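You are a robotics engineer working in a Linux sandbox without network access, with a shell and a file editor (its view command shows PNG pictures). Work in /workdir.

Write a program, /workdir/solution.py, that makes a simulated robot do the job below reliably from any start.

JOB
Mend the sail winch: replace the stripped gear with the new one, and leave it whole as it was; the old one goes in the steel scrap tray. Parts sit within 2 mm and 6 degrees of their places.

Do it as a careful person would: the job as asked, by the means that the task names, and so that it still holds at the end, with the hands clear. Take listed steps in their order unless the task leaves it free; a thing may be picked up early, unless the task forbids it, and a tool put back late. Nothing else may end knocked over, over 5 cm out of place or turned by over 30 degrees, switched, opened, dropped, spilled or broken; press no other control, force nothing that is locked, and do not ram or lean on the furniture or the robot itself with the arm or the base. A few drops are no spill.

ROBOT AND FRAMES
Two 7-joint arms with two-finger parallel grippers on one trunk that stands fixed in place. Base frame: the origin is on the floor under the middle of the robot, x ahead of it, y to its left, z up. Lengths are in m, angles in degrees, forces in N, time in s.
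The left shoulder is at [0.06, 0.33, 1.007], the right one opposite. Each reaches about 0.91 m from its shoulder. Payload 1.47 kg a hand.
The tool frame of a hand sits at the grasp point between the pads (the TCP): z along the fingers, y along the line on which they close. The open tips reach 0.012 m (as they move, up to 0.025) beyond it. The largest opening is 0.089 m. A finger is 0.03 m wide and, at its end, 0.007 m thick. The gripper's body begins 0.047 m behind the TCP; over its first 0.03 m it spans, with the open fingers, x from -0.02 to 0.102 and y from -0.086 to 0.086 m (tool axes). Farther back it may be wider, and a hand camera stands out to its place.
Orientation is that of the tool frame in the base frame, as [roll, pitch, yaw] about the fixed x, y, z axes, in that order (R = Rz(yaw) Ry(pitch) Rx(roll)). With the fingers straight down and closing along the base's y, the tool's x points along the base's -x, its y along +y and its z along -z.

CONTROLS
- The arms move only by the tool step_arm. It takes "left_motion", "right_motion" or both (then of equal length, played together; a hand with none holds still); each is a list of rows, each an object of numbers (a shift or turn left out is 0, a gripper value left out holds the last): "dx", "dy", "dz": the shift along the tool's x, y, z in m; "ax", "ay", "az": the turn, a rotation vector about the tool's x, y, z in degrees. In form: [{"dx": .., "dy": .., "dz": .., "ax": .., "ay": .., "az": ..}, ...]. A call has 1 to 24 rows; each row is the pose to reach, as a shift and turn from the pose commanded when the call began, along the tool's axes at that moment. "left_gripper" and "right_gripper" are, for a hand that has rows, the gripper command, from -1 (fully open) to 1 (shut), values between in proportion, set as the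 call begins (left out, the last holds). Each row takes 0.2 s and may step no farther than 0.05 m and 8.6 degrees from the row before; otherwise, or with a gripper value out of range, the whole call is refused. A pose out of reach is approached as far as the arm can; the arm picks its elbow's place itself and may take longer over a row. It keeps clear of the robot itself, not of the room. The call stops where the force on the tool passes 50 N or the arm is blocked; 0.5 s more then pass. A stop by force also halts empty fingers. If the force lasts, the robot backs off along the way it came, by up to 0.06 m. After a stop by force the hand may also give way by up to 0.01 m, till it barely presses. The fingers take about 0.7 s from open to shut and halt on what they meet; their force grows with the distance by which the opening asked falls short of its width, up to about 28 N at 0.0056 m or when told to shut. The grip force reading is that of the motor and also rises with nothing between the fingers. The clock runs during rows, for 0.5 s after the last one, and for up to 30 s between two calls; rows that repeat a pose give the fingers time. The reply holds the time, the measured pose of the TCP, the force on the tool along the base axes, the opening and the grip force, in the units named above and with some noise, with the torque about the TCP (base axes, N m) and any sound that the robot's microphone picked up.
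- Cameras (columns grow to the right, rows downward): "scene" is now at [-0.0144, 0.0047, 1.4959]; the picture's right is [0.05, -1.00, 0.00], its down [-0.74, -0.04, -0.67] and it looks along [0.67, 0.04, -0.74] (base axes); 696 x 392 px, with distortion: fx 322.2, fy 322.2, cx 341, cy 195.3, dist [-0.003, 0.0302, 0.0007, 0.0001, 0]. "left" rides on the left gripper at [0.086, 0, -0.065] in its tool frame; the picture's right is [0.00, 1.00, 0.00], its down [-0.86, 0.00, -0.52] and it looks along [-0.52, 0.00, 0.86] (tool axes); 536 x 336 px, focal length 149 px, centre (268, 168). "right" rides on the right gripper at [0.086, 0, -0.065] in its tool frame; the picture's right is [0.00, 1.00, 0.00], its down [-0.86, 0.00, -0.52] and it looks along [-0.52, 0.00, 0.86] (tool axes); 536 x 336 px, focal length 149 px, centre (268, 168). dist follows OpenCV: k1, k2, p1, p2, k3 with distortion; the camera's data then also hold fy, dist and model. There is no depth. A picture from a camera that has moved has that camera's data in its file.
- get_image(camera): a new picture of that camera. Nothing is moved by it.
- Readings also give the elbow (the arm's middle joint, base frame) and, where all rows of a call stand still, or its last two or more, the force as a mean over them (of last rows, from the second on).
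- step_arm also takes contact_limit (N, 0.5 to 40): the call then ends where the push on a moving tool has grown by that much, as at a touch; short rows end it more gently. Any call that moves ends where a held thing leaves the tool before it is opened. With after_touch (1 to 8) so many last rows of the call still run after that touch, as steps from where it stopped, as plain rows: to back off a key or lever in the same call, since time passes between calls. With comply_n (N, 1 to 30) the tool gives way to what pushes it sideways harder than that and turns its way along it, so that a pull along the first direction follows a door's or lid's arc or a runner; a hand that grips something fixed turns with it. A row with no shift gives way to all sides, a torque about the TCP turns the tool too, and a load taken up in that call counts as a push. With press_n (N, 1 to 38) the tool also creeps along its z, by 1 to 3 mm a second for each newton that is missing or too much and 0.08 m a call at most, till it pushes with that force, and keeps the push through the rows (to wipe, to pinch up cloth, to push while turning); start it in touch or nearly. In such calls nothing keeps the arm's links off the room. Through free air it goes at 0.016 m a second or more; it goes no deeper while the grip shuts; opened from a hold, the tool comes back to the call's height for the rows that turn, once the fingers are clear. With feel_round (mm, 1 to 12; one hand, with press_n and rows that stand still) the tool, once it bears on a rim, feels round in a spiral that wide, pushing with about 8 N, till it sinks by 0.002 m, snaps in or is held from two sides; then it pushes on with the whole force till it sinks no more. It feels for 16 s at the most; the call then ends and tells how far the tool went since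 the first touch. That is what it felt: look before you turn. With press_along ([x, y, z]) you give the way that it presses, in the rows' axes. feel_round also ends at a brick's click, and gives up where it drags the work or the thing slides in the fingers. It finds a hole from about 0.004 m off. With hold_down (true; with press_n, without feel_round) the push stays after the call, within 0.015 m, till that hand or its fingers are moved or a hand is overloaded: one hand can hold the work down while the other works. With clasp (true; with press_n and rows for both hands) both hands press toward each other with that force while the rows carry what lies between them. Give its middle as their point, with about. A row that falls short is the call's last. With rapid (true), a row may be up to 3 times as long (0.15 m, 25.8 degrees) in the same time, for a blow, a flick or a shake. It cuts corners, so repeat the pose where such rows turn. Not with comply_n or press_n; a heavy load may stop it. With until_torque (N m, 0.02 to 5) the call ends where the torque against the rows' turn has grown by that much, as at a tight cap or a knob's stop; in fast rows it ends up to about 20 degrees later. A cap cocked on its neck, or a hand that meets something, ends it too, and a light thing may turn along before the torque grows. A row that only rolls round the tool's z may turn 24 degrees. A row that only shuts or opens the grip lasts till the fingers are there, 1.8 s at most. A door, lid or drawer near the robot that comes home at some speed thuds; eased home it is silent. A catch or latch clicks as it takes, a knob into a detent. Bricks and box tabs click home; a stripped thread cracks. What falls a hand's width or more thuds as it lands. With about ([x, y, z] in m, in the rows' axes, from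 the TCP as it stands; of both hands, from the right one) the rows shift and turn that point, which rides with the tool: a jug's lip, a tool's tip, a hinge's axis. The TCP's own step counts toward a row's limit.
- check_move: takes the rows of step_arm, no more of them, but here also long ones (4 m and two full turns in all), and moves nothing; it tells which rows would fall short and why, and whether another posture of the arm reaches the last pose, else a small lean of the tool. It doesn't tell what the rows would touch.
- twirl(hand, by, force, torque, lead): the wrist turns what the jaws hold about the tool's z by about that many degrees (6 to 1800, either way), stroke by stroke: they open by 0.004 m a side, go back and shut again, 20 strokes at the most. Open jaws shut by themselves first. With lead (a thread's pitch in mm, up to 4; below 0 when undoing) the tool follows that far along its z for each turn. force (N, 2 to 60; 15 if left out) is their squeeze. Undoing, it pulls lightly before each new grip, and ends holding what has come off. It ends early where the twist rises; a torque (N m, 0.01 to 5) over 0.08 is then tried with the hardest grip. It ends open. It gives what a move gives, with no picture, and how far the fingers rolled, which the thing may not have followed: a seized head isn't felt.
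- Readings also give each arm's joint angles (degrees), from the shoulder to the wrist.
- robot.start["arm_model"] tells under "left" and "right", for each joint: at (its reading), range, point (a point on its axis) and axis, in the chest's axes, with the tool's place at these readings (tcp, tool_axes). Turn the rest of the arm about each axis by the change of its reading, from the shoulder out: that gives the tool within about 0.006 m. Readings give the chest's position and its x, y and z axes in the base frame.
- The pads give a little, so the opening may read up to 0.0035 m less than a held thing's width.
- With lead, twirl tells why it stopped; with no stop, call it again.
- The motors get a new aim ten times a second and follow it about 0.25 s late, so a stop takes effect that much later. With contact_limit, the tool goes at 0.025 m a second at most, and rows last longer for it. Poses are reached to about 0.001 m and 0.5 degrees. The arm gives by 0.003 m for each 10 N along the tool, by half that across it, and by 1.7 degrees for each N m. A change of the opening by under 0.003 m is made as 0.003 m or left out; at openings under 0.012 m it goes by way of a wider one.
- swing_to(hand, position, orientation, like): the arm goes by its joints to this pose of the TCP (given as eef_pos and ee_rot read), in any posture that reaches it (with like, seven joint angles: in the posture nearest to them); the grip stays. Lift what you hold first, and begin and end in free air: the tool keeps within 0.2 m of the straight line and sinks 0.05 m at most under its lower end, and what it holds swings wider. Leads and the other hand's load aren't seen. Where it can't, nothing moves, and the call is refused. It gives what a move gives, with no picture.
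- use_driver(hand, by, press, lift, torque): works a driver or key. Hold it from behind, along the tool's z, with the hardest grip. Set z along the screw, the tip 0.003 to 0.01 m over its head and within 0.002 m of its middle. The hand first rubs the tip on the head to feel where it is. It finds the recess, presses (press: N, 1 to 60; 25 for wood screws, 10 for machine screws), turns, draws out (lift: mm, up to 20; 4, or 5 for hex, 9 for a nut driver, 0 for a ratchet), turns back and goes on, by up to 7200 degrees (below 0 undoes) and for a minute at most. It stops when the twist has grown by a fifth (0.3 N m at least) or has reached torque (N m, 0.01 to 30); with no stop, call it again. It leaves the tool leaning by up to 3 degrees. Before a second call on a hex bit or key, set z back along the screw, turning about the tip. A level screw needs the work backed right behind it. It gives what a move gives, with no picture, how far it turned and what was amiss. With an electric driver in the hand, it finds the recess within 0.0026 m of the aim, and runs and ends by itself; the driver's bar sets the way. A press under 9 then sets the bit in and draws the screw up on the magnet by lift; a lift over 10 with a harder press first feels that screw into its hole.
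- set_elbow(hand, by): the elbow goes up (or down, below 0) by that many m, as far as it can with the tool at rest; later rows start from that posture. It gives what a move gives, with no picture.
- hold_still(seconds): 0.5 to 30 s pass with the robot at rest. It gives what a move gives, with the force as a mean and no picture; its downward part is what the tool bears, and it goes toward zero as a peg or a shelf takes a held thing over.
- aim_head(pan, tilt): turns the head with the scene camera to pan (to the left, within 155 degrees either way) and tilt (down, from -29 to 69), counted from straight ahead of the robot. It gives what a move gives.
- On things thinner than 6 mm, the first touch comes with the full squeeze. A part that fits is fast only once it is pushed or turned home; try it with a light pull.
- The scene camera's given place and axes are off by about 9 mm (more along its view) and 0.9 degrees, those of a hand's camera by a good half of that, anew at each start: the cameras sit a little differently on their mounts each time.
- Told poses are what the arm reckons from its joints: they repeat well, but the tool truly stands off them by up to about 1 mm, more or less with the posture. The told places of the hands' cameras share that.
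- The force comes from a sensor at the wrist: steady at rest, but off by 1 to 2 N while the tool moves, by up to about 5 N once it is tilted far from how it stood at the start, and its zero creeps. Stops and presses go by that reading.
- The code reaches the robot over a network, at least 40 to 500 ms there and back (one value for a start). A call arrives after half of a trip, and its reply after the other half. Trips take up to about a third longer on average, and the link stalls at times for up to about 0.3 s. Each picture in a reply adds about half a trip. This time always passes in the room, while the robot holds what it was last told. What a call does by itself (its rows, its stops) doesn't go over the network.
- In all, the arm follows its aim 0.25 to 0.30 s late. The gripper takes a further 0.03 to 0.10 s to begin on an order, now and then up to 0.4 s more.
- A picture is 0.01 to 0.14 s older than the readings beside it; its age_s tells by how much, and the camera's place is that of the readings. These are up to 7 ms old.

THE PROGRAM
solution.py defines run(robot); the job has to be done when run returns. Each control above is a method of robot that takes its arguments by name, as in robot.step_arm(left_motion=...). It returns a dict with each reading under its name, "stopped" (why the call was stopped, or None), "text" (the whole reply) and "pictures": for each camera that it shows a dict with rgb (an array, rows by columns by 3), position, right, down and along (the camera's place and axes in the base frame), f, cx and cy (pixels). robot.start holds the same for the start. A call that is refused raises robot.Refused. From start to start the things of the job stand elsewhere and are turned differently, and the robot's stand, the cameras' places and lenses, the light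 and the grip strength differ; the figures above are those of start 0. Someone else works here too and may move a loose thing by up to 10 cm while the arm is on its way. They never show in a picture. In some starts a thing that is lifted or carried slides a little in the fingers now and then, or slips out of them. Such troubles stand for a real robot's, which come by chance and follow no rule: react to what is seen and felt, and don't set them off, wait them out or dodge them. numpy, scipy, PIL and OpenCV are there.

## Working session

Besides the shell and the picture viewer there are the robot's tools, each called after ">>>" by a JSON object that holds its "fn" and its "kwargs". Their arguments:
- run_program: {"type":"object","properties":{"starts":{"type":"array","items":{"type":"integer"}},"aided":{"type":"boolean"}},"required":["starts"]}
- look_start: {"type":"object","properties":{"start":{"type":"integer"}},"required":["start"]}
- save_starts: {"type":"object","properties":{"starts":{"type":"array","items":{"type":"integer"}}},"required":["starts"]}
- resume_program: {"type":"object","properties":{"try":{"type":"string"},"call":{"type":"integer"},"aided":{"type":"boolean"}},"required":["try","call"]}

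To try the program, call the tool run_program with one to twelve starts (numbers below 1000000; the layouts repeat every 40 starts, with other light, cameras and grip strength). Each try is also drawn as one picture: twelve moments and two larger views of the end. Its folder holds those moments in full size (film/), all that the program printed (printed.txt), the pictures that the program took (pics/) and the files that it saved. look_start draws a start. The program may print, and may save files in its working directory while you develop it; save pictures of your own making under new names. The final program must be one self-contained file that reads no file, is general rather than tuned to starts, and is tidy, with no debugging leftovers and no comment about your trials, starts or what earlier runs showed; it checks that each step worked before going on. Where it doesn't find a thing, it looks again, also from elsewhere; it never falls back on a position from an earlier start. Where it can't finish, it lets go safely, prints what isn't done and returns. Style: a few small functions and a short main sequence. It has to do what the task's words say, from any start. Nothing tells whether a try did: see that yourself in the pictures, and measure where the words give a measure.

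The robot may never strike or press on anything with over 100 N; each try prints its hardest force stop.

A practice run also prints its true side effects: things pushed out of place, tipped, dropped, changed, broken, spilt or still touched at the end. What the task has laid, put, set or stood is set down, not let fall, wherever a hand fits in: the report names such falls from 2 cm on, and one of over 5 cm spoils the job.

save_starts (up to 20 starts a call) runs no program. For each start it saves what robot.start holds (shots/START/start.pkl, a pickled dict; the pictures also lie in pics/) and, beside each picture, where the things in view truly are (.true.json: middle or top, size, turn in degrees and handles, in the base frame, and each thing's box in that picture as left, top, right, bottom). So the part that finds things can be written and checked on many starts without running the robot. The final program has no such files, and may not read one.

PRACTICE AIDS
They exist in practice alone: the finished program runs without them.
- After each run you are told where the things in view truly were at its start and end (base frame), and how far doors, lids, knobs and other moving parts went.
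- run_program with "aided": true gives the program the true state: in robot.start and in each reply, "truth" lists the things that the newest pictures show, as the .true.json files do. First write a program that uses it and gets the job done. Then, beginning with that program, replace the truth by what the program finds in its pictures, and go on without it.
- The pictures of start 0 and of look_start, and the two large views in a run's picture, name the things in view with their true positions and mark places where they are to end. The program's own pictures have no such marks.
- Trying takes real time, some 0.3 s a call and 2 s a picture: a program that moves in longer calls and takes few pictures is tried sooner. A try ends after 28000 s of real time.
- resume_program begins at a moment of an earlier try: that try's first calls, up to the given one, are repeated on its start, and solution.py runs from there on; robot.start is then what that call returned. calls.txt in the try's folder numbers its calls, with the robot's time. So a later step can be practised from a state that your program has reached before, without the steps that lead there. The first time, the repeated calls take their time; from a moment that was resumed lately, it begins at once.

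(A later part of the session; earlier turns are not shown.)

```bash
cd /workdir && cat core.py
```

```text
"""Mends the sail winch: drum and cover off, stripped gear to the scrap tray, new gear, cover and drum on."""
from collections import namedtuple
from contextlib import suppress

import cv2
import numpy as np
from scipy.optimize import least_squares
from scipy.spatial.transform import Rotation

UP = np.array([0.0, 0.0, 1.0])
SHOULDER = {'left': np.array([0.06, 0.33, 1.007]), 'right': np.array([0.06, -0.33, 1.007])}
TIP = 0.0255     # how far the nearly shut fingertips reach beyond the TCP
OPEN = 0.089     # the widest opening
POKE = 0.014     # the opening at which the fingertips feel and press
TRAVEL = 0.125   # height of the TCP over the bench at which a held part clears the winch
CELL = 0.002     # cell size of the map of the bench


class Trouble(Exception):
    """The job cannot go on."""


class Dropped(Trouble):
    """The part has left the fingers."""


# ---------------------------------------------------------------- geometry

def unit(heading):
    return np.array([np.cos(np.radians(heading)), np.sin(np.radians(heading)), 0.0])


def bearing(vector):
    return np.degrees(np.arctan2(vector[1], vector[0]))


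def wrap(angle):
    return (angle + 180) % 360 - 180


def axes(heading):
    return np.array([unit(heading), unit(heading + 90), UP])


def placed(points, at, heading):
    return points @ axes(heading) + at


def apart(a, b):
    return np.linalg.norm((a - b)[..., :2], axis=-1)


def attitude(heading, lean):
    """Fingers down, the camera looking toward the heading, the fingertips leaning that way too."""
    return Rotation.from_euler('ZY', [heading, 180 - lean], degrees=True)


def lattice(half_x, half_y, cell):
    x, y = np.meshgrid(*(np.arange(-h, h + cell / 2, cell) for h in (half_x, half_y)), indexing='ij')
    return np.dstack([x, y, 0 * x])


def cylinder(radius, height):
    return np.array([radius * unit(a) + z * UP for a in range(0, 360, 10) for z in (0, height)])


def box(length, width, height):
    return np.array([(x * length, y * width, z) for x in (-0.5, 0.5) for y in (-0.5, 0.5) for z in (0, height)])


# seat: the part's foot in the winch's frame (x toward the drum, z up from the bench)
# top, grip: height of its top face, and of the fingertips that hold it, over its foot
# lead: how far it slides on to its seat; pull: the most force that may be used to take it off
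Part = namedtuple('Part', 'name colour width top grip lead pull seat shape')
DRUM = Part('drum', 'red', 0.0378, 0.015, 0.003, 0.009, 40, (0.0212, 0, 0.0705), cylinder(0.019, 0.015))
COVER = Part('cover', 'blue', 0.036, 0.0245, 0.0075, 0.034, 40, (0, 0, 0.0455), box(0.0735, 0.0357, 0.0245))
OLD = Part('stripped gear', 'brown', 0.0226, 0.012, 0.0068, 0.017, 15, (0.0032, 0, 0.049), cylinder(0.0115, 0.012))
NEW = OLD._replace(name='new gear', colour='white')
PEG, TRAY_FLOOR = 0.020, 0.004   # heights at which a gear rests on its peg and in the tray


# ---------------------------------------------------------------- seeing

def pixels(image, px):
    flat = px.reshape(len(px), -1, 2).astype('f4')
    return cv2.remap(image.astype('f4'), flat, None, cv2.INTER_LINEAR).reshape(px.shape[:-1] + image.shape[2:])


def grown(mask, by):
    return cv2.distanceTransform((~mask).astype('u1'), cv2.DIST_L2, 3) <= by


def share(layer, kernel):
    """The mean of a map under a kernel's shape, at every cell."""
    return cv2.filter2D(layer, -1, (kernel / kernel.sum()).astype('f4'), borderType=cv2.BORDER_CONSTANT)


def gap(px, corners):
    """How far pixels lie outside the convex hull of the corners."""
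    hull = corners[cv2.convexHull(corners.astype('f4'), returnPoints=False)[:, 0]]
    along = np.roll(hull, -1, 0) - hull
    out = along[:, ::-1] * [1, -1] / (np.linalg.norm(along, axis=1, keepdims=True) + 1e-9)
    return (px @ out.T - (hull * out).sum(1)).max(1)


def area(px):
    return cv2.contourArea(cv2.convexHull(px.astype('f4')))


def solve(misfit, guess):
    """Robust least squares, for unknowns in mm and degrees and a misfit in pixels."""
    def slope(x):
        here = misfit(x)
        return np.array([(misfit(x + 0.02 * e) - here) / 0.02 for e in np.eye(len(x))]).T
    for scale in (2.0, 0.4):
        guess = least_squares(misfit, guess, slope, loss='cauchy', f_scale=scale, ftol=1e-5, max_nfev=40).x
    return guess


class View:
    """A picture with its camera, sorted into colours after balancing it on the green bench."""

    def __init__(self, picture, mount=np.zeros(6)):
        self.told = np.array([picture[k] for k in ('right', 'down', 'along')]), np.array(picture['position'])
        self.f, self.centre = picture['f'], np.array([picture['cx'], picture['cy']])
        self.correct(mount)
        self.rgb = picture['rgb'].astype('f4')
        self.soft = cv2.GaussianBlur(self.rgb, (0, 0), 0.7)
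        r, g, b = cv2.split(self.soft)
        bench = (2 * g - r - b > 0.24 * g) & (g > r) & (g > b) & (g > 30)
        if bench.any():
            r, g, b = cv2.split(self.soft * np.float32([82, 100, 83]) / np.median(self.soft[bench], 0))
        warm, yellow = (r - g) / (r + g + b + 30), (g - b) / (r + g + b + 30)
        self.colour = dict(red=(warm > 0.06) & (warm - yellow > 0.06),
                           blue=(yellow < -0.045) & (warm < 0.02),
                           green=(warm < -0.03) & (yellow > 0.02),
                           brown=(warm > 0.048) & (yellow > 0.6 * warm),
                           yellow=(abs(warm - 0.025) < 0.023) & (yellow > 0.055) & (g > 50),
                           white=(abs(warm) < 0.028) & (abs(yellow - 0.015) < 0.035) & (g > 85))

    def correct(self, mount):
        """Applies the camera's offset on its mount: a shift in mm and a turn in degrees."""
        told, origin = self.told
        self.axes, self.origin = cv2.Rodrigues(np.radians(mount[3:]))[0] @ told, origin + mount[:3] @ told / 1000

    def project(self, points):
        p = (points - self.origin) @ self.axes.T
        return p[..., :2] / np.maximum(p[..., 2:], 1e-3) * self.f + self.centre

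    def ray(self, px):
        return np.r_[(px - self.centre) / self.f, 1] @ self.axes

    def at_height(self, px, z):
        return self.origin + self.ray(px) * (z - self.origin[2]) / min(self.ray(px)[2], -1e-3)

    def seen(self, colour, points):
        return pixels(self.colour[colour], self.project(points))

    def blobs(self, colour):
        n, labels, stats, middles = cv2.connectedComponentsWithStats(self.colour[colour].astype('u1'))
        return [(labels == i, middles[i]) for i in range(1, n) if stats[i, cv2.CC_STAT_AREA] >= 25]

    def outline(self, mask):
        """Points on the convex parts of a blob's edge, half way between the colours inside and outside."""
        contours = cv2.findContours(mask.astype('u1'), cv2.RETR_EXTERNAL, cv2.CHAIN_APPROX_NONE)[0]
        edge = np.concatenate(contours)[:, 0].astype(float)
        edge = edge[gap(edge, edge) > -1.2]
        out = -pixels(np.dstack(np.gradient(cv2.GaussianBlur(mask.astype('f4'), (0, 0), 1.5))[::-1]), edge)
        out /= np.linalg.norm(out, axis=1, keepdims=True) + 1e-9
        colour = pixels(self.rgb, edge[:, None] + out[:, None] * np.linspace(-2.5, 2, 10)[:, None])
        colour -= colour[:, -1:]
        inside = np.clip((colour * colour[:, :1]).sum(-1) / ((colour[:, :1] ** 2).sum(-1) + 1e-6), 0, 1)
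        return edge + out * (0.5 * inside.sum(1, keepdims=True) - 2.75)


def spot_winch(view):
    """A red drum on a blue cover with bench around them, unlike the drawings: (drum, cover, place, heading)."""
    best, found = 0.1, None
    for red, middle in view.blobs('red'):
        radius, near = np.sqrt(red.sum() / np.pi), grown(red, 4)
        blue = np.any([red & False] + [mask for mask, _ in view.blobs('blue') if (mask & near).any()], axis=0)
        if blue.sum() > 0.25 * red.sum():
            score = view.colour['green'][grown(red, 4 * radius) & ~grown(red, 1.5 * radius)].mean()
            if score > best:
                drum = view.origin + view.ray(middle) * view.f * 0.0215 / radius
                heading = bearing(drum - view.at_height(np.argwhere(blue).mean(0)[::-1], drum[2] - 0.014))
                best, found = score, (red, blue, drum - 0.0212 * unit(heading) - 0.08 * UP, heading)
    return found


def fit_winch(views, at, heading, height_known):
    """Fits the winch's place and heading, and the camera's offset on its mount, to the views of it."""
    sightings = [(view, found) for view in views for found in [spot_winch(view)] if found]
    edges = [(view, part, view.outline(mask)) for view, found in sightings for part, mask in zip((DRUM, COVER), found)]

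    def misfit(x):
        for view in views:
            view.correct(x[4:])
        shown = [gap(edge, view.project(placed(part.shape + part.seat, at + x[:3] / 1000, heading + x[3])))
                 for view, part, edge in edges]
        level = x[2] if height_known else x[4:7] @ views[0].told[0][:, 2]
        return np.concatenate(shown + [x[4:] / [20, 20, 20, 2, 2, 2], np.full(100, level)])
    x = solve(misfit, np.zeros(10))
    if len(sightings) < len(views) - 1 or np.median(abs(misfit(x))) > 0.7:
        raise Trouble('the winch is not seen clearly')
    return at + x[:3] / 1000, heading + x[3], x[4:]


def find_body(view, part, z, allowed):
    """The drum or the cover with its foot at height z: (score, foot, heading)."""
    found = [(0, None, 0)]
    for mask, middle in view.blobs(part.colour):
        at = view.at_height(middle, z + 0.7 * part.top) - 0.7 * part.top * UP
        if not allowed(at):
            continue
        edge = view.outline(mask)

        def corners(x):
            return view.project(placed(part.shape, at + [x[0] / 1000, x[1] / 1000, 0], x[2]))
        x = min(([0, 0, a] for a in range(0, 180, 15)), key=lambda x: abs(gap(edge, corners(x))).sum())
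        x = solve(lambda x: gap(edge, corners(x)), x)
        foot, size = at + [x[0] / 1000, x[1] / 1000, 0], area(edge) / area(corners(x)) + 1e-6
        end = lattice(0.004, 0.008, CELL) + [0.02, 0, part.top]
        heading = max((x[2], x[2] + 180), key=lambda h: view.seen(part.colour, placed(end, foot, h)).mean())
        found.append(((abs(gap(edge, corners(x))) < 1.5).mean() * min(size, 1 / size), foot, heading))
    return max(found, key=lambda f: f[0])


def find_gear(view, part, floor, allowed):
    """A gear standing on or above the map's cells: (score, foot, heading)."""
    r = np.linalg.norm(lattice(0.03, 0.03, CELL), axis=-1)
    face = floor + part.top * UP
    ground = sum(view.seen(c, face) for c in ('green', 'brown', 'yellow')) if part is NEW else 1 - view.seen('brown', face)
    score = share(view.seen(part.colour, face), r < 0.0105) * share(ground, abs(r - 0.022) < 0.008) * allowed(floor)
    middle = face[np.unravel_index(score.argmax(), score.shape)]
    return score.max(), (centre_gear(view, middle) if part is NEW else middle) - part.top * UP, 0


def centre_gear(view, middle):
    """Where the pale face drops off to the rim and to the dark bore most evenly."""
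    trials = (middle + lattice(0.004, 0.004, 0.0002)).reshape(-1, 1, 3)
    spokes = np.array([unit(a) for a in range(0, 360, 6)])

    def drop(pale, dark, rise):
        a, b = (pixels(view.soft[..., 2], view.project(trials + r * spokes + rise * UP)) for r in (pale, dark))
        return np.tanh(3 * (a - b) / (a + b + 1)).mean(1)
    return trials[np.argmax(drop(0.01, 0.0122, 0) + drop(0.0024, 0.0005, 0.002)), 0]


def find_tray(view, floor):
    """The steel tray with its yellow label: (score, the middle of its floor)."""
    label, steel = view.seen('yellow', floor + TRAY_FLOOR * UP), 1 - view.seen('green', floor + 0.016 * UP)
    scores = []
    for heading in range(0, 360, 10):
        x, y, _ = np.moveaxis(lattice(0.074, 0.074, CELL) @ axes(heading).T, -1, 0)
        rim, tag = np.maximum(abs(x) - 0.048, abs(y) - 0.038), np.maximum(abs(x) - 0.03, abs(y + 0.012) - 0.009)
        scores.append(np.maximum(share(label, tag < 0) - share(label, (tag > 0) & (rim < 0)), 0)
                      * (share(steel, abs(rim + 0.006) < 0.006) - share(steel, abs(rim - 0.006) < 0.006)))
    score = np.max(scores, axis=0)
    return score.max(), floor[np.unravel_index(score.argmax(), score.shape)] + TRAY_FLOOR * UP


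# ---------------------------------------------------------------- moving

class Hand:
    """One arm with its gripper and camera. Poses are a TCP position, a heading and a lean."""

    def __init__(self, robot, side, reply):
        self.robot, self.side, self.reply = robot, side, reply
        self.sign = 1 if side == 'left' else -1
        self.mount, self.holds, self.snapped = np.zeros(6), None, False

    def read(self, name):
        return np.array(self.reply[f'{self.side}_{name}'], float)

    pos = property(lambda self: self.read('eef_pos'))
    rot = property(lambda self: Rotation.from_euler('xyz', self.read('ee_rot'), degrees=True))
    heading = property(lambda self: bearing(self.rot.apply([0, 1, 0])) - 90)
    lean = property(lambda self: np.degrees(np.arcsin(self.rot.apply(UP) @ unit(self.heading))))

    def look(self):
        return View(self.robot.get_image(camera=self.side)['pictures'][self.side], self.mount)

    def step(self, rows, opening=None, **how):
        """Plays rows; tells whether a touch ended them."""
        if opening is not None:
            how[f'{self.side}_gripper'] = float(np.clip(1 - 2 * opening / OPEN, -1, 1))
        self.reply = self.robot.step_arm(**{f'{self.side}_motion': rows}, **how)
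        heard = ' '.join(line for line in self.reply['text'].split('\n') if 'heard' in line)
        self.snapped = 'snap' in heard or self.snapped and 'pop' not in heard
        if self.holds and self.read('gripper_width') < self.holds.width - 0.006:
            self.holds = None
            raise Dropped('a part slipped out of the fingers')
        stop = self.reply['stopped']
        if not stop or 'left the tool' in stop:
            return False
        if not {'contact_limit', 'press_n'} & set(how):
            raise Trouble(f'the arm was stopped: {stop}')
        return True

    def set(self, opening):
        self.holds = None
        self.step([{}] * 3, opening)

    def grip(self, part):
        self.set(0)
        self.holds = part if abs(self.read('gripper_width') - part.width) < 0.003 else None
        return bool(self.holds)

    def twist(self, pos, heading):
        """Roughly where the last joint stands in its range of a full turn."""
        return self.sign * (heading - bearing(pos - SHOULDER[self.side])) % 360

    def reaches(self, pos, heading, lean=0):
        along = attitude(heading, lean).apply(UP)
        arm = pos - 0.247 * along - SHOULDER[self.side]
        out = arm - along * (arm @ along)
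        return np.linalg.norm(arm - 0.076 * out / np.linalg.norm(out)) < 0.639 and 20 < self.twist(pos, heading) < 340

    def least_lean(self, pos, heading, near=0):
        leans = sorted(range(-30, 31, 2), key=lambda lean: abs(lean - near))
< truncated lines 323-355 >
...ers, the gripper's body and its camera, in the tool's frame."""
    y = opening / 2
    side = [(0.015, y + 0.008, TIP), (0.015, y + 0.02, 0), (0.015, y + 0.035, -0.02), (0.025, y + 0.042, -0.047)]
    camera = [(x, y, -0.047) for x in (0.05, 0.075, 0.102) for y in (-0.018, 0.018)]
    return np.array([(a * x, b * y, z) for x, y, z in side for a in (-1, 0, 1) for b in (-1, 1)] + camera)


def choose_hand(robot):
    """Finds the winch with the head's camera and draws the farther arm back: (hand, rough place of the winch)."""
    hands = [Hand(robot, side, robot.start) for side in SHOULDER]

    def draw_back(hand):
        hand.go(SHOULDER[hand.side] * [0, 0.85, 0] + [0.33, 0, 1.12], 0)
        for other in hands:
            other.reply = hand.reply
    found = spot_winch(View(robot.start['pictures']['scene']))
    for pan in (0, 40, -40, 80, -80):
        if not found:
            for hand in hands:
                draw_back(hand)
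            robot.aim_head(pan=pan, tilt=48)
            found = spot_winch(View(robot.get_image(camera='scene')['pictures']['scene']))
    if not found:
        raise Trouble('the winch is not found')
    near, far = sorted(hands, key=lambda hand: apart(SHOULDER[hand.side], found[2]))
    draw_back(far)
    return near, found[2]


# ---------------------------------------------------------------- the job

class Bench:
    """The winch and what lies round it, as worked on by one hand."""

    def __init__(self, hand, at):
        self.hand, self.at, self.axis = hand, at, 0

    def point(self, x, y, z):
        return placed(np.array([x, y, z]), self.at, self.axis)

    def local(self, points):
        return (points - self.at) @ axes(self.axis).T

    def over_seat(self, part, height):
        """The TCP's place when the fingertips stand this high over the foot of the seated part."""
        return self.point(*part.seat) + (height + TIP) * UP

    def survey(self):
        """Measures the winch, the bench's height, the camera's offset and the foot of the board behind."""
        hand = self.hand
        homeward = bearing(SHOULDER[hand.side] - self.at)
        for aside in (0, 0.12, -0.12):
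            view = hand.visit(self.at + 0.26 * UP + 0.04 * unit(homeward) + aside * unit(homeward + 90), homeward)
            found = spot_winch(view)
            if found:
                break
        else:
            raise Trouble('the winch is not found')
        self.at, self.axis, _ = fit_winch([view], *found[2:], False)
        stands = [(0, 0.02, 180), (-0.05, 0.03, 90), (0.07, 0.03, 90), (0.07, 0, 0), (0, 0.06, 0), (0, -0.04, 0)]
        views = [hand.visit(self.point(x, y, 0.145), self.axis + turn) for x, y, turn in stands]
        self.at, self.axis, _ = fit_winch(views, self.at, self.axis, False)
        self.travel(self.over_seat(DRUM, 0), self.axis, 0, POKE, height=0.145)
        self.at[2] += self.feel_top(DRUM, 0.025)
        self.at, self.axis, hand.mount = fit_winch(views, self.at, self.axis, True)
        self.floor = placed(lattice(0.34, 0.22, CELL), self.at, self.axis)
        bare = np.max([view.seen('green', self.floor) for view in views], axis=0)[145:195].mean(0) > 0.5
        self.back = self.local(self.floor[0, np.argmax(bare)])[1]

    def rise(self, height=TRAVEL):
        hand = self.hand
        pos = np.r_[hand.pos[:2], self.at[2] + height]
        if hand.pos[2] < pos[2] - 0.003:
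            lean = hand.least_lean(pos, hand.heading, hand.lean)
            hand.go(pos, hand.heading, hand.lean if lean is None else lean)

    def travel(self, pos, heading, lean=0, opening=None, height=TRAVEL):
        """Goes up, then across till it is over a place."""
        self.rise(height)
        pos = np.r_[pos[:2], self.at[2] + height]
        self.hand.go(pos, heading, self.hand.least_lean(pos, heading, lean) or 0, opening)

    def feel_top(self, part, depth=0.004):
        """Lowers the fingertips on to the seated part; tells how much higher than its home its top stands."""
        top = self.over_seat(part, part.top)
        if not self.hand.go(top - depth * UP, self.axis, contact_limit=2):
            return -depth
        return self.hand.pos[2] - top[2]

    def overviews(self):
        """Yields views of the bench from one place after another, and maps the free room from each."""
        for x, y, turn in ((0, 0.04, 90), (-0.12, 0.04, 90), (0.12, 0.04, 90), (0.05, 0.08, 0), (-0.05, 0.08, 180)):
            self.rise()
            view = self.hand.visit(self.point(x, y, 0.22), self.axis + turn)
            bare = cv2.medianBlur((view.seen('green', self.floor) > 0.5).astype('u1'), 3)
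            self.room = cv2.distanceTransform(np.pad(bare, 1), cv2.DIST_L2, 5)[1:-1, 1:-1] * CELL
            yield view

    def on_bench(self, points):
        x, y, _ = np.moveaxis(self.local(points), -1, 0)
        return (abs(x) < 0.34) & (y > self.back + 0.01) & (y < 0.22) & ((abs(x) > 0.06) | (abs(y) > 0.03))

    def find(self, view, part, near=None):
        """The loose part's (foot, heading) in this view, or None."""
        def allowed(points):
            return self.on_bench(points) & (near is None or apart(points, near) < 0.03)
        if part in (DRUM, COVER):
            score, foot, heading = find_body(view, part, self.at[2], allowed)
        else:
            score, foot, heading = find_gear(view, part, self.floor + PEG * UP, allowed)
            if part is OLD or view.seen('brown', foot - 0.008 * UP + lattice(0.024, 0.024, CELL)).mean() < 0.25:
                score, foot, heading = find_gear(view, part, self.floor, allowed)
        return (foot, heading) if score > 0.55 else None

    def search(self, finder, name):
        for view in self.overviews():
            found = finder(view)
            if found is not None:
                return found
        raise Trouble(f'the {name} is not found')

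    def clearance(self, pos, heading, lean, opening):
        """The hand's distance from the winch and from the board that leans behind it."""
        x, y, z = self.local(pos + attitude(heading, lean).apply(hand_corners(opening))).T
        winch = np.maximum(np.hypot(np.maximum(abs(x) - 0.055, 0), np.maximum(abs(y) - 0.02, 0)), z - 0.08)
        return min(winch.min(), (y - self.back + 0.4 * z).min())

    def plan(self, part, foot, headings):
        """The clearest and most upright pose in which the hand holds a part with its foot here."""
        poses = []
        for heading in headings:
            lean = self.hand.least_lean(foot + (part.grip + TIP + 0.02) * UP, heading)
            if lean is not None:
                pos = foot + part.grip * UP - TIP * attitude(heading, lean).apply(UP)
                clear = min(self.clearance(pos, heading, lean, part.width + 0.02), 0.012)
                poses.append((abs(lean) / 4 + abs(wrap(heading - self.axis)) / 90 - 600 * clear, pos, heading, lean))
        if not poses:
            raise Trouble(f'the {part.name} is out of reach')
        return min(poses, key=lambda pose: pose[0])[1:]

    def free_spot(self):
        """Bare bench near the winch, where the upright hand has room."""
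        cost = apart(self.floor, self.point(0, 0.05, 0)) - 6 * np.minimum(self.room, 0.062)
        for i in np.argsort(cost, axis=None):
            spot = self.floor.reshape(-1, 3)[i]
            if (self.room.flat[i] > 0.04 and self.hand.reaches(spot + TRAVEL * UP, self.axis)
                    and self.clearance(spot + 0.027 * UP, self.axis, 0, 0.055) > 0.015):
                self.room = np.minimum(self.room, apart(self.floor, spot) - 0.04)
                return spot
        raise Trouble('there is no free room on the bench')

    def take_off(self, part):
        """Draws a part straight up off the winch, a little at a time; tells whether one was felt there."""
        hand = self.hand
        self.travel(self.over_seat(part, 0), self.axis, 0, POKE)
        high = self.feel_top(part)
        if high < -0.003:
            return False
        pos = self.over_seat(part, part.grip + high)
        hand.go(pos + (part.top + 0.005) * UP, self.axis)
        hand.set(part.width + 0.014)
        hand.go(pos, self.axis, contact_limit=5)
        hand.go(pos, self.axis, within=0.0006)
        slack = hand.read('ft_force')[2]
        if not hand.grip(part):
            raise Trouble(f'the {part.name} is not gripped')
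        while hand.pos[2] < pos[2] + 0.003:
            if slack - hand.read('ft_force')[2] > part.pull:
                raise Trouble(f'the {part.name} does not come off')
            hand.step([{'dz': -0.0015}] * 2)
        self.rise()
        return True

    def set_down(self, pos, heading, lean):
        """Lowers the held part till it bears, and lets go."""
        hand, part = self.hand, self.hand.holds
        hand.go(pos + 0.035 * UP, heading, lean)
        hand.go(pos - 0.008 * UP, heading, lean, contact_limit=2)
        hand.set(part.width + 0.01)
        hand.go(hand.pos + 0.03 * UP, heading, lean)

    def put_aside(self):
        pose = self.plan(self.hand.holds, self.free_spot(), [self.hand.heading])
        self.travel(*pose)
        self.set_down(*pose)

    def pick(self, part):
        """Takes a loose part, looking again on the way down; tells the heading at which it would go on the winch."""
        hand = self.hand
        for _ in range(5):
            found = self.search(lambda view: self.find(view, part), part.name)
            turns = (found[1], found[1] + 180) if part is COVER else self.axis + np.arange(0, 360, 15)
            pos, heading, lean = self.plan(part, found[0], turns)
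            self.travel(pos, heading, lean, part.width + 0.02)
            for height in (0.03, 0.03, 0):
                found = self.find(hand.look(), part, found[0])
                if not found:
                    break
                if part is COVER:
                    heading += wrap(2 * (found[1] - heading)) / 2
                pos, heading, lean = self.plan(part, found[0], [heading])
                if hand.go(pos + height * UP, heading, lean, contact_limit=4) and hand.pos[2] > pos[2] + 0.003:
                    break
            else:
                hand.go(pos, heading, lean, within=0.0006)
                if hand.grip(part):
                    hand.go(pos + 0.025 * UP, heading, lean)
                    return self.axis + (180 * round((heading - found[1]) / 180) if part is COVER else 0)
                hand.set(part.width + 0.02)
        raise Trouble(f'the {part.name} cannot be gripped')

    def insert(self, part, heading):
        """Lowers the held part on to its seat, feeling for the pin if it bears early; tells whether it went on."""
        hand, pos = self.hand, self.over_seat(part, part.grip)
        self.travel(pos, heading)
        hand.go(pos + (part.lead + 0.006) * UP, heading, within=0.0005)
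        hand.snapped = False
        hand.go(pos - 0.002 * UP, heading, contact_limit=3)
        if hand.pos[2] > pos[2] + 0.004:
            hand.step([{}] * 3, press_n=4, feel_round=4)
        return hand.pos[2] < pos[2] + 0.6 * part.lead

    def press_home(self, part):
        """Lets go and presses the part with the fingertips till it snaps; tells whether it then sits at home."""
        hand, over = self.hand, self.over_seat(part, part.top + 0.014)
        hand.set(part.width + 0.012)
        hand.go(over, hand.heading)
        hand.go(over, self.axis, 0, POKE)
        high = self.feel_top(part)
        for force in (4,) if part is NEW else (8, 14, 20, 28, 38):
            if hand.snapped or high < 0.0004:
                break
            hand.step([{}] * 6, press_n=force, comply_n=2)
        hand.go(over, self.axis)
        return abs(self.feel_top(part)) < (0.0015 if hand.snapped else 0.0007)

    def remove(self, part):
        """Takes a part off the winch and sets it on the bench."""
        for _ in range(4):
            next(self.overviews())
            with suppress(Dropped):
                if self.take_off(part):
                    self.put_aside()
                else:
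                    self.search(lambda view: self.find(view, part), part.name)
                return
        raise Trouble(f'the {part.name} keeps slipping')

    def tray(self, view):
        """The middle of the tray's floor and whether the stripped gear lies in it, or None."""
        score, middle = find_tray(view, self.floor)
        gear = find_gear(view, OLD, self.floor + TRAY_FLOOR * UP, lambda points: apart(points, middle) < 0.04)
        return (middle, gear[0] > 0.4) if score > 0.15 else None

    def to_tray(self, tray):
        """Sets the held gear in the tray, looking again on the way down."""
        for height in (TRAVEL, 0.08):
            pos, heading, lean = self.plan(OLD, tray, self.axis + np.arange(0, 360, 15))
            self.travel(pos, heading, lean)
            self.hand.go(np.r_[pos[:2], self.at[2] + height], heading, self.hand.lean)
            tray = (self.tray(self.hand.look()) or [tray])[0]
        self.set_down(*self.plan(OLD, tray, [heading]))

    def scrap(self, winch_open):
        """Sees to it that the stripped gear lies in the tray."""
        for _ in range(5):
            tray, done = self.search(self.tray, 'tray')
            if done:
                return
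            with suppress(Dropped):
                if not (winch_open and self.take_off(OLD)):
                    self.pick(OLD)
                self.to_tray(tray)
        raise Trouble('the stripped gear is not in the tray')

    def fit(self, part):
        """Fetches a part and seats it on the winch; where that fails, it is set down and taken anew."""
        for attempt in range(6):
            with suppress(Dropped):
                if attempt and self.take_off(part):
                    self.put_aside()
                heading = self.pick(part)
                if abs(self.hand.lean) > 3 or not self.insert(part, heading):
                    self.put_aside()
                elif self.press_home(part):
                    return
        raise Trouble(f'the {part.name} does not go home')

    def withdraw(self):
        """Sets down whatever is held and lifts the open hand clear."""
        if self.hand.holds:
            self.put_aside()
        self.rise(0.2)
        self.hand.set(OPEN)


def run(robot):
    steps = [('take off the drum', Bench.remove, DRUM), ('take off the cover', Bench.remove, COVER),
             ('scrap the stripped gear', Bench.scrap, True), ('fit the new gear', Bench.fit, NEW),
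             ('refit the cover', Bench.fit, COVER), ('refit the drum', Bench.fit, DRUM),
             ('check the tray', Bench.scrap, False)]
    bench = None
    try:
        bench = Bench(*choose_hand(robot))
        bench.survey()
        while steps:
            _, action, what = steps[0]
            action(bench, what)
            steps.pop(0)
    except (Trouble, robot.Refused) as trouble:
        print(f'Stopped: {trouble}. Not done: {", ".join(step[0] for step in steps)}.')
    if bench:
        bench.withdraw()
```

```bash
cd /workdir && cat tail.py mk.sh inject.py x1.py sm.sh v.py; ls runs; ls runs/018_start70; cat runs/018_start70/log.txt
```

```text
# ======== development logging only ========
import pickle, time, traceback, functools
np.set_printoptions(precision=4, suppress=True, linewidth=200)
LOG = open('log.txt', 'w', buffering=1)
S = dict(n=0, depth=0, truth={}, hand=None, bench=None)
TN = {'drum': 'winch drum', 'cover': 'gear cover', 'stripped gear': 'stripped gear', 'new gear': 'new gear'}
def log(*a): print('  ' * S['depth'] + ' '.join(str(x) for x in a), file=LOG)
def fmt(x):
    if isinstance(x, Part): return x.name
    if isinstance(x, (tuple, list)): return '(' + ', '.join(fmt(y) for y in x) + ')'
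    if isinstance(x, (float, np.floating)): return '%.4f' % x
    if isinstance(x, np.ndarray) and x.size > 12: return 'arr'
    return 'view' if isinstance(x, View) else 'fn' if callable(x) else str(x)
def state():
    h = S['hand']
    if not h: return ''
    b = S['bench']
    p = b.local(h.pos) * 1000 if b else h.pos
    return 't=%.0f p=%s h=%.1f l=%.1f w=%.4f F=%s' % (h.reply['time'], np.round(p, 1), wrap(h.heading - (b.axis if b else 0)), h.lean, h.read('gripper_width'), h.read('ft_force'))
def trace(cls, name, pre=True):
    f = getattr(cls, name)
    @functools.wraps(f)
    def g(self, *a, **k):
        if cls is Bench: S['bench'], S['hand'] = self, self.hand
        if pre: log('>', name, fmt(a))
        S['depth'] += 1
        try: r = f(self, *a, **k)
        except Exception as e:
            S['depth'] -= 1; log('!', name, repr(e), state()); raise
        S['depth'] -= 1
        log('<', name, fmt(r), state() if name not in ('find', 'tray', 'plan', 'free_spot', 'in_tray') else '')
        if name == 'find' and r and TN[a[1].name] in S['truth']:
            t = S['truth'][TN[a[1].name]]
            log('    err', np.round((r[0] - [*t['centre'][:2], t['foot_top_z'][0]]) @ axes(self.axis).T * 1000, 1), '%.1f' % wrap(r[1] - t['yaw'] - 180), 'tilt', t['tilt'])
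        if name == 'survey':
            log('SURVEY', self.at, self.axis, self.hand.mount.round(2), 'back', self.back)
            if 'gear cover' in S['truth']:
                t = S['truth']['gear cover']; log('SURVEYERR', np.round((self.at - [*t['centre'][:2], 0.74]) @ axes(self.axis).T * 1000, 1), '%.2f' % wrap(self.axis - t['yaw'] - 180))
        return r
    setattr(cls, name, g)
for n in TRACE_BIG: trace(Bench, n)
for n in TRACE_SMALL: trace(Bench, n, False)
trace(Hand, 'grip', False)
def _look(self):
    r = self.robot.get_image(camera=self.side)
    S['truth'] = {t['name']: t for t in r.get('truth', []) if 'centre' in t}
    b = S['bench']
    pickle.dump(dict(r['pictures'][self.side], truth=S['truth'], side=self.side, tcp=self.pos, rot=self.rot.as_matrix(), width=self.read('gripper_width'), time=self.reply['time'],
                     mount=self.mount, at=b.at.copy(), axis=b.axis, back=getattr(b, 'back', None)), open('%02d.pkl' % S['n'], 'wb'))
    log('look', S['n']); S['n'] += 1
    part = S.pop('fell', None)
    if part:
        t = S['truth'].get(TN[part.name])
        log('LANDED', part.name, S['n'] - 1, t and (np.round(b.local(np.array(t['centre'])) * 1000).tolist(), 'tilt', t['tilt'], 'yaw', round(wrap(t['yaw'] + 180 - b.axis))))
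    return View(r['pictures'][self.side], self.mount)
Hand.look = _look
_step = Hand.step
def step(self, rows, opening=None, **how):
    part = self.holds
    try: return _step(self, rows, opening, **how)
    except Dropped:
        S['fell'] = part; raise
    finally:
        ex = [x for x in self.reply['text'].split('\n') if not x.startswith(('left_', 'right_', 'time', 'chest', 'head', 'right joints', 'left joints', 'stopped in row'))]
        st = self.reply['stopped']
        if ex or st or 'press_n' in how: log('.', {k: v for k, v in how.items()}, ' '.join(ex)[:170], '' if not st else 'touch' if 'as much as' in st else st[:120], state())
Hand.step = step
_run = run
def run(robot):
    try: _run(robot)
    except Exception:
        traceback.print_exc(); log(traceback.format_exc())
    log('END', state())
#!/bin/bash
cd /workdir
(cat core.py; echo; echo "TRACE_BIG = [n for n in ('survey','remove','scrap','fit','take_off','put_aside','pick','insert','press_home','withdraw','retrieve','turn_over','inspect','to_tray','recover') if hasattr(Bench, n)]"; echo "TRACE_SMALL = [n for n in ('find','tray','plan','free_spot','feel_top','set_down','in_tray') if hasattr(Bench, n)]"; cat tail.py) > solution.py
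python3 -c "import ast;ast.parse(open('solution.py').read())"


# ======== development only: lets a part go on purpose, to exercise the recovery ========
J = dict(left={}, rng=None)
_go = Hand.go
def go(self, pos, heading, lean=0, opening=None, within=0.003, **how):
    part = self.holds
    if part and part.name in J['left'] and not how:
        d = np.linalg.norm(pos - self.pos)
        if d > J['left'][part.name]:
            k = J['left'].pop(part.name) / d
            _go(self, self.pos + k * (pos - self.pos), self.heading + k * wrap(heading - self.heading), self.lean + k * (lean - self.lean))
            log('INJECT', part.name, state())
            self.holds = None
            self.step([{}], part.width + 0.005)
            self.holds = part
            self.step([{}] * 3, 0)
        else:
            J['left'][part.name] -= d
    return _go(self, pos, heading, lean, opening, within, **how)
Hand.go = go
def seed(robot): J['rng'] = np.random.default_rng(int(abs(robot.start['pictures']['scene']['position']).sum() * 1e4 + robot.start['pictures']['scene']['f'] * 10) + SALT)
SALT = 0
def run(robot):
    seed(robot); rng = J['rng']
    b = Bench(*choose_hand(robot)); b.survey()
    for part in (DRUM, COVER, OLD, NEW):
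        try:
            next(b.overviews())
            J['left'] = {part.name: rng.uniform(0.015, 0.14) if part is not NEW else rng.uniform(0.03, 0.24)}
            if part is NEW:
                b.insert(part, b.pick(part))
            else:
                b.take_off(part); b.put_aside()
        except Dropped: pass
        except Trouble as e: log('T', e)
        if b.hand.holds: b.put_aside()
        next(b.overviews())
        t = S['truth'].get(TN[part.name])
        if t and part in (DRUM, COVER) and t['centre'][2] > 0.785: break
    log('END')
#!/bin/bash
# short summary of logs
for d in "$@"; do echo "== $d $(grep -h SURVEYERR $d/log.txt) $(grep -h -m1 '< feel_top' $d/log.txt | awk '{print $3}') picks=$(grep -c '> pick' $d/log.txt) felt=$(grep -c feel_round $d/log.txt) $(tail -1 $d/log.txt | cut -c1-10)"
grep -hE '^ *!|find None|tray None|grip False|insert False|press_home False|Traceback|LANDED|thud|crack' $d/log.txt | tr -s ' ' | cut -c1-170 | uniq | head -${N:-8}; cat $d/printed.txt 2>/dev/null | head -5; done
import pickle,cv2,numpy as np,sys
# usage: v.py out scale cols crop files...
out,sc,cols,crop=sys.argv[1],float(sys.argv[2]),int(sys.argv[3]),sys.argv[4]
ims=[]
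for f in sys.argv[5:]:
    im=pickle.load(open(f,'rb'))['rgb'][:,:,::-1] if f.endswith('pkl') else cv2.imread(f)
    if crop!='-':
        x0,y0,x1,y1=map(int,crop.split(','));im=im[y0:y1,x0:x1]
    im=cv2.resize(im,None,fx=sc,fy=sc,interpolation=cv2.INTER_CUBIC if sc>1 else cv2.INTER_AREA)
    cv2.putText(im,f.replace('runs/','').replace('.pkl',''),(4,14),0,.45,(0,255,255),1)
    ims.append(im)
H=max(i.shape[0] for i in ims);W=max(i.shape[1] for i in ims)
ims=[cv2.copyMakeBorder(i,0,H-i.shape[0],0,W-i.shape[1],0) for i in ims]
while len(ims)%cols: ims.append(ims[0]*0)
cv2.imwrite(out,np.vstack([np.hstack(ims[i:i+cols]) for i in range(0,len(ims),cols)]))
002_start1
004_start0
005_start0
006_start0
007_start0
008_start0
009_start0
010_start0
011_start0
012_start1
013_start1
014_start10
014_start17
014_start19
014_start2
014_start27
014_start33
014_start7
014_start8
015_start14
015_start27
015_start3
015_start8
016_start40
016_start44
016_start45
016_start46
016_start49
016_start51
016_start52
016_start53
016_start55
016_start56
016_start58
016_start64
017_start80
017_start81
017_start82
017_start83
017_start84
017_start85
017_start86
017_start87
017_start88
017_start89
017_start90
017_start91
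018_start59
018_start60
018_start61
018_start62
018_start63
018_start65
018_start66
018_start68
018_start69
018_start70
018_start71
018_start72
00.pkl
01.pkl
02.pkl
03.pkl
04.pkl
05.pkl
06.pkl
07.pkl
08.pkl
09.pkl
10.pkl
11.pkl
12.pkl
13.pkl
14.pkl
15.pkl
16.pkl
17.pkl
18.pkl
19.pkl
20.pkl
21.pkl
22.pkl
23.pkl
24.pkl
25.pkl
26.pkl
27.pkl
28.pkl
29.pkl
calls.txt
film
film.png
log.txt
pics
printed.txt
solution.py
> survey ()
  look 0
  look 1
  look 2
  look 3
  look 4
  look 5
  look 6
    . {'contact_limit': 2}  touch t=27 p=[ 21.3   0.1 102.2] h=-0.1 l=0.2 w=0.0140 F=[ 0.2 -0.1  0.9]
  < feel_top -0.0088 t=27 p=[ 21.3   0.1 102.2] h=-0.1 l=0.2 w=0.0140 F=[ 0.2 -0.1  0.9]
< survey None t=27 p=[ 21.3   0.1 111. ] h=-0.1 l=0.2 w=0.0140 F=[ 0.2 -0.1  0.9]
SURVEY [ 0.6554 -0.0799  0.7395] 90.22254224485638 [ 0.8  -2.07  9.13  0.69 -0.16  0.18] back -0.11399999999999991
SURVEYERR [ 0.1 -0.4 -0.5] 0.22
> remove (drum)
  look 7
  > take_off (drum)
      . {'contact_limit': 2}  touch t=36 p=[ 21.8  -0.2 110.9] h=0.1 l=-0.1 w=0.0145 F=[-0.3 -0.2  0.5]
    < feel_top -0.0001 t=36 p=[ 21.8  -0.2 110.9] h=0.1 l=-0.1 w=0.0145 F=[-0.3 -0.2  0.5]
    < grip True t=44 p=[21.2 -0.  98.5] h=0.1 l=-0.1 w=0.0380 F=[-0.2 -0.1  0. ]
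    . {} heard: pop  t=50 p=[ 21.    0.8 105.3] h=0.1 l=-0.1 w=0.0380 F=[ 1.  -0.2  0.4]
  < take_off True t=51 p=[ 20.7   0.3 125.9] h=0.2 l=-0.0 w=0.0380 F=[ 0.  -0.2 -0.2]
  > put_aside ()
    < free_spot [0.559  0.0137 0.7395] 
    < plan ([0.559  0.0137 0.768 ], -269.6000, 0) 
      . {'contact_limit': 2}  touch t=57 p=[94.2 95.8 27.9] h=0.2 l=0.1 w=0.0380 F=[ 0.  -0.2  0.1]
    < set_down None t=59 p=[94.8 96.7 57.8] h=0.2 l=0.1 w=0.0481 F=[ 0.  -0.1 -0.3]
  < put_aside None t=59 p=[94.8 96.7 57.8] h=0.2 l=0.1 w=0.0481 F=[ 0.  -0.1 -0.3]
< remove None t=59 p=[94.8 96.7 57.8] h=0.2 l=0.1 w=0.0481 F=[ 0.  -0.1 -0.3]
> remove (cover)
  look 8
  > take_off (cover)
      . {'contact_limit': 2}  touch t=69 p=[-0.8  0.4 95.4] h=-0.1 l=0.0 w=0.0140 F=[-0.2 -0.1  0.8]
    < feel_top -0.0001 t=69 p=[-0.8  0.4 95.4] h=-0.1 l=0.0 w=0.0140 F=[-0.2 -0.1  0.8]
    < grip True t=76 p=[ 0.1 -0.  78.5] h=0.1 l=0.0 w=0.0361 F=[-0.1 -0.1 -0.2]
    . {} heard: pop  t=80 p=[ 0.6 -1.1 89.7] h=0.2 l=0.3 w=0.0361 F=[-2.4 -0.2  2.6]
  < take_off True t=82 p=[  1.3  -1.3 124.4] h=0.2 l=-0.2 w=0.0361 F=[ 0.  -0.1 -0.5]
  > put_aside ()
    < free_spot [ 0.5798 -0.1982  0.7395] 
    < plan ([ 0.5798 -0.1982  0.7725], -269.6003, 0) 
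      . {'contact_limit': 2}  touch t=88 p=[-118.7   75.4   32.7] h=0.1 l=0.0 w=0.0361 F=[ 0.  -0.5  0.1]
    < set_down None t=90 p=[-117.9   75.7   62.2] h=0.2 l=-0.0 w=0.0460 F=[ 0.2  0.  -0.2]
  < put_aside None t=90 p=[-117.9   75.7   62.2] h=0.2 l=-0.0 w=0.0460 F=[ 0.2  0.  -0.2]
< remove None t=90 p=[-117.9   75.7   62.2] h=0.2 l=-0.0 w=0.0460 F=[ 0.2  0.  -0.2]
> scrap (True)
  look 9
  < tray ([0.6747 0.0801 0.7435], False) 
  > take_off (stripped gear)
      . {'contact_limit': 2}  touch t=101 p=[ 2.4 -0.6 86.6] h=0.3 l=0.3 w=0.0136 F=[-0.1 -0.3  0.4]
    < feel_top 0.0001 t=101 p=[ 2.4 -0.6 86.6] h=0.3 l=0.3 w=0.0136 F=[-0.1 -0.3  0.4]
    < grip True t=107 p=[ 2.9  0.  81.5] h=0.3 l=0.3 w=0.0228 F=[ 0.1 -0.5  0.1]
  < take_off True t=110 p=[  2.5  -0.5 125.5] h=0.3 l=-0.3 w=0.0228 F=[ 0.  -0.2 -0.2]
  > to_tray ([0.6747 0.0801 0.7435])
    < plan ([0.6724 0.0788 0.7757], 210.2225, -6) 
    look 10
    < tray ([0.6747 0.0821 0.7435], False) 
    < plan ([0.6712 0.0821 0.7756], 180.2225, -8) 
    look 11
    < tray ([0.6747 0.0801 0.7435], True) 
    < plan ([0.6712 0.0801 0.7756], 180.2225, -8) 
      . {'contact_limit': 2}  touch t=123 p=[160.4 -16.4  36.5] h=90.0 l=-8.1 w=0.0228 F=[-0.1 -0.2  0.4]
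    < set_down None t=125 p=[159.7 -16.2  67. ] h=90.0 l=-8.1 w=0.0329 F=[0. 0. 0.]
  < to_tray None t=125 p=[159.7 -16.2  67. ] h=90.0 l=-8.1 w=0.0329 F=[0. 0. 0.]
  look 12
  < tray ([0.6747 0.0821 0.7435], True) 
< scrap None t=129 p=[  0.2  40.4 220.2] h=90.1 l=-0.0 w=0.0888 F=[ 0.2 -0.2  0. ]
> fit (new gear)
  > pick (new gear)
    look 13
    < find ([ 0.5734 -0.1027  0.7595], 0) 
        err [-0.7 -2.4 -0.5] -88.0 tilt 0
    < plan ([ 0.5734 -0.1027  0.7918], 150.2225, 0) 
    look 14
    < find ([ 0.571  -0.1021  0.7595], 0) 
        err [-0.1 -0.  -0.5] -88.0 tilt 0
    < plan ([ 0.571  -0.1021  0.7918], 150.2225, 0) 
    look 15
    < find ([ 0.5708 -0.1025  0.7595], 0) 
        err [-0.5  0.2 -0.5] -88.0 tilt 0
    < plan ([ 0.5708 -0.1025  0.7918], 150.2225, 0) 
    look 16
    < find ([ 0.5706 -0.1025  0.7595], 0) 
        err [-0.5  0.4 -0.5] -88.0 tilt 0
    < plan ([ 0.5706 -0.1025  0.7918], 150.2225, 0) 
    < grip True t=140 p=[-22.3  84.7  52.1] h=60.4 l=0.2 w=0.0228 F=[ 0.  -0.1  0. ]
  < pick 90.2225 t=141 p=[-22.1  85.5  77.8] h=59.9 l=-0.2 w=0.0228 F=[-0.3  0.2 -0.4]
  > insert (new gear, 90.2225)
    . {} heard: thud stopped in row 4 (right hand): the held thing left the tool; the commanded pose is now the measured one t=143 p=[-11.3  47.3 125.2] h=33.2 l=-0.0 w=0.0000 F=[-0.1 -0.1  0. ]
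  ! insert Dropped('a part slipped out of the fingers') t=143 p=[-11.3  47.3 125.2] h=33.2 l=-0.0 w=0.0000 F=[-0.1 -0.1  0. ]
  > take_off (new gear)
    < feel_top -0.0040 t=147 p=[ 3.2  0.2 82.1] h=0.1 l=0.3 w=0.0140 F=[ 0.1 -0.3 -0.1]
  < take_off False t=147 p=[ 3.2  0.2 82.1] h=0.1 l=0.3 w=0.0140 F=[ 0.1 -0.3 -0.1]
  > pick (new gear)
    look 17
    LANDED new gear 17 ([-23.0, 48.0, 9.0], 'tilt', 40, 'yaw', -116)
    < find ([ 0.5634 -0.0911  0.7595], 0) 
        err [12.1 43.5 26.5] 26.0 tilt 40
    < plan ([ 0.5634 -0.0911  0.7918], 90.2225, 0) 
    look 18
    < find None 
    look 19
    < find None 
    look 20
    < find ([ 0.5615 -0.1181  0.7595], 0) 
        err [-14.9  45.6  26.5] 26.0 tilt 40
    < plan ([ 0.5615 -0.1181  0.7918], 90.2225, 0) 
    look 21
    < find None 
    look 22
    < find None 
    look 23
    < find ([ 0.5615 -0.1179  0.7595], 0) 
        err [-14.7  45.6  26.5] 26.0 tilt 40
    < plan ([ 0.5615 -0.1179  0.7918], 90.2225, 0) 
    look 24
    < find None 
    look 25
    < find None 
    look 26
    < find ([ 0.5633 -0.1179  0.7595], 0) 
        err [-14.7  43.8  26.5] 26.0 tilt 40
    < plan ([ 0.5633 -0.1179  0.7918], 90.2225, 0) 
    look 27
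    < find None 
    look 28
    < find ([ 0.5622 -0.1063  0.7595], 0) 
        err [-3.1 44.8 26.5] 26.0 tilt 40
    < plan ([ 0.5622 -0.1063  0.7918], 90.2225, 0) 
    look 29
    < find None 
  ! pick Trouble('the new gear cannot be gripped') t=188 p=[-25.6  93.2 125.4] h=-0.2 l=0.1 w=0.0423 F=[-0.2  0.  -0.2]
! fit Trouble('the new gear cannot be gripped') t=188 p=[-25.6  93.2 125.4] h=-0.2 l=0.1 w=0.0423 F=[-0.2  0.  -0.2]
> withdraw ()
< withdraw None t=192 p=[-25.   92.9 199.8] h=-0.0 l=-0.4 w=0.0888 F=[ 0.1 -0.1  0. ]
END t=192 p=[-25.   92.9 199.8] h=-0.0 l=-0.4 w=0.0888 F=[ 0.1 -0.1  0. ]
```

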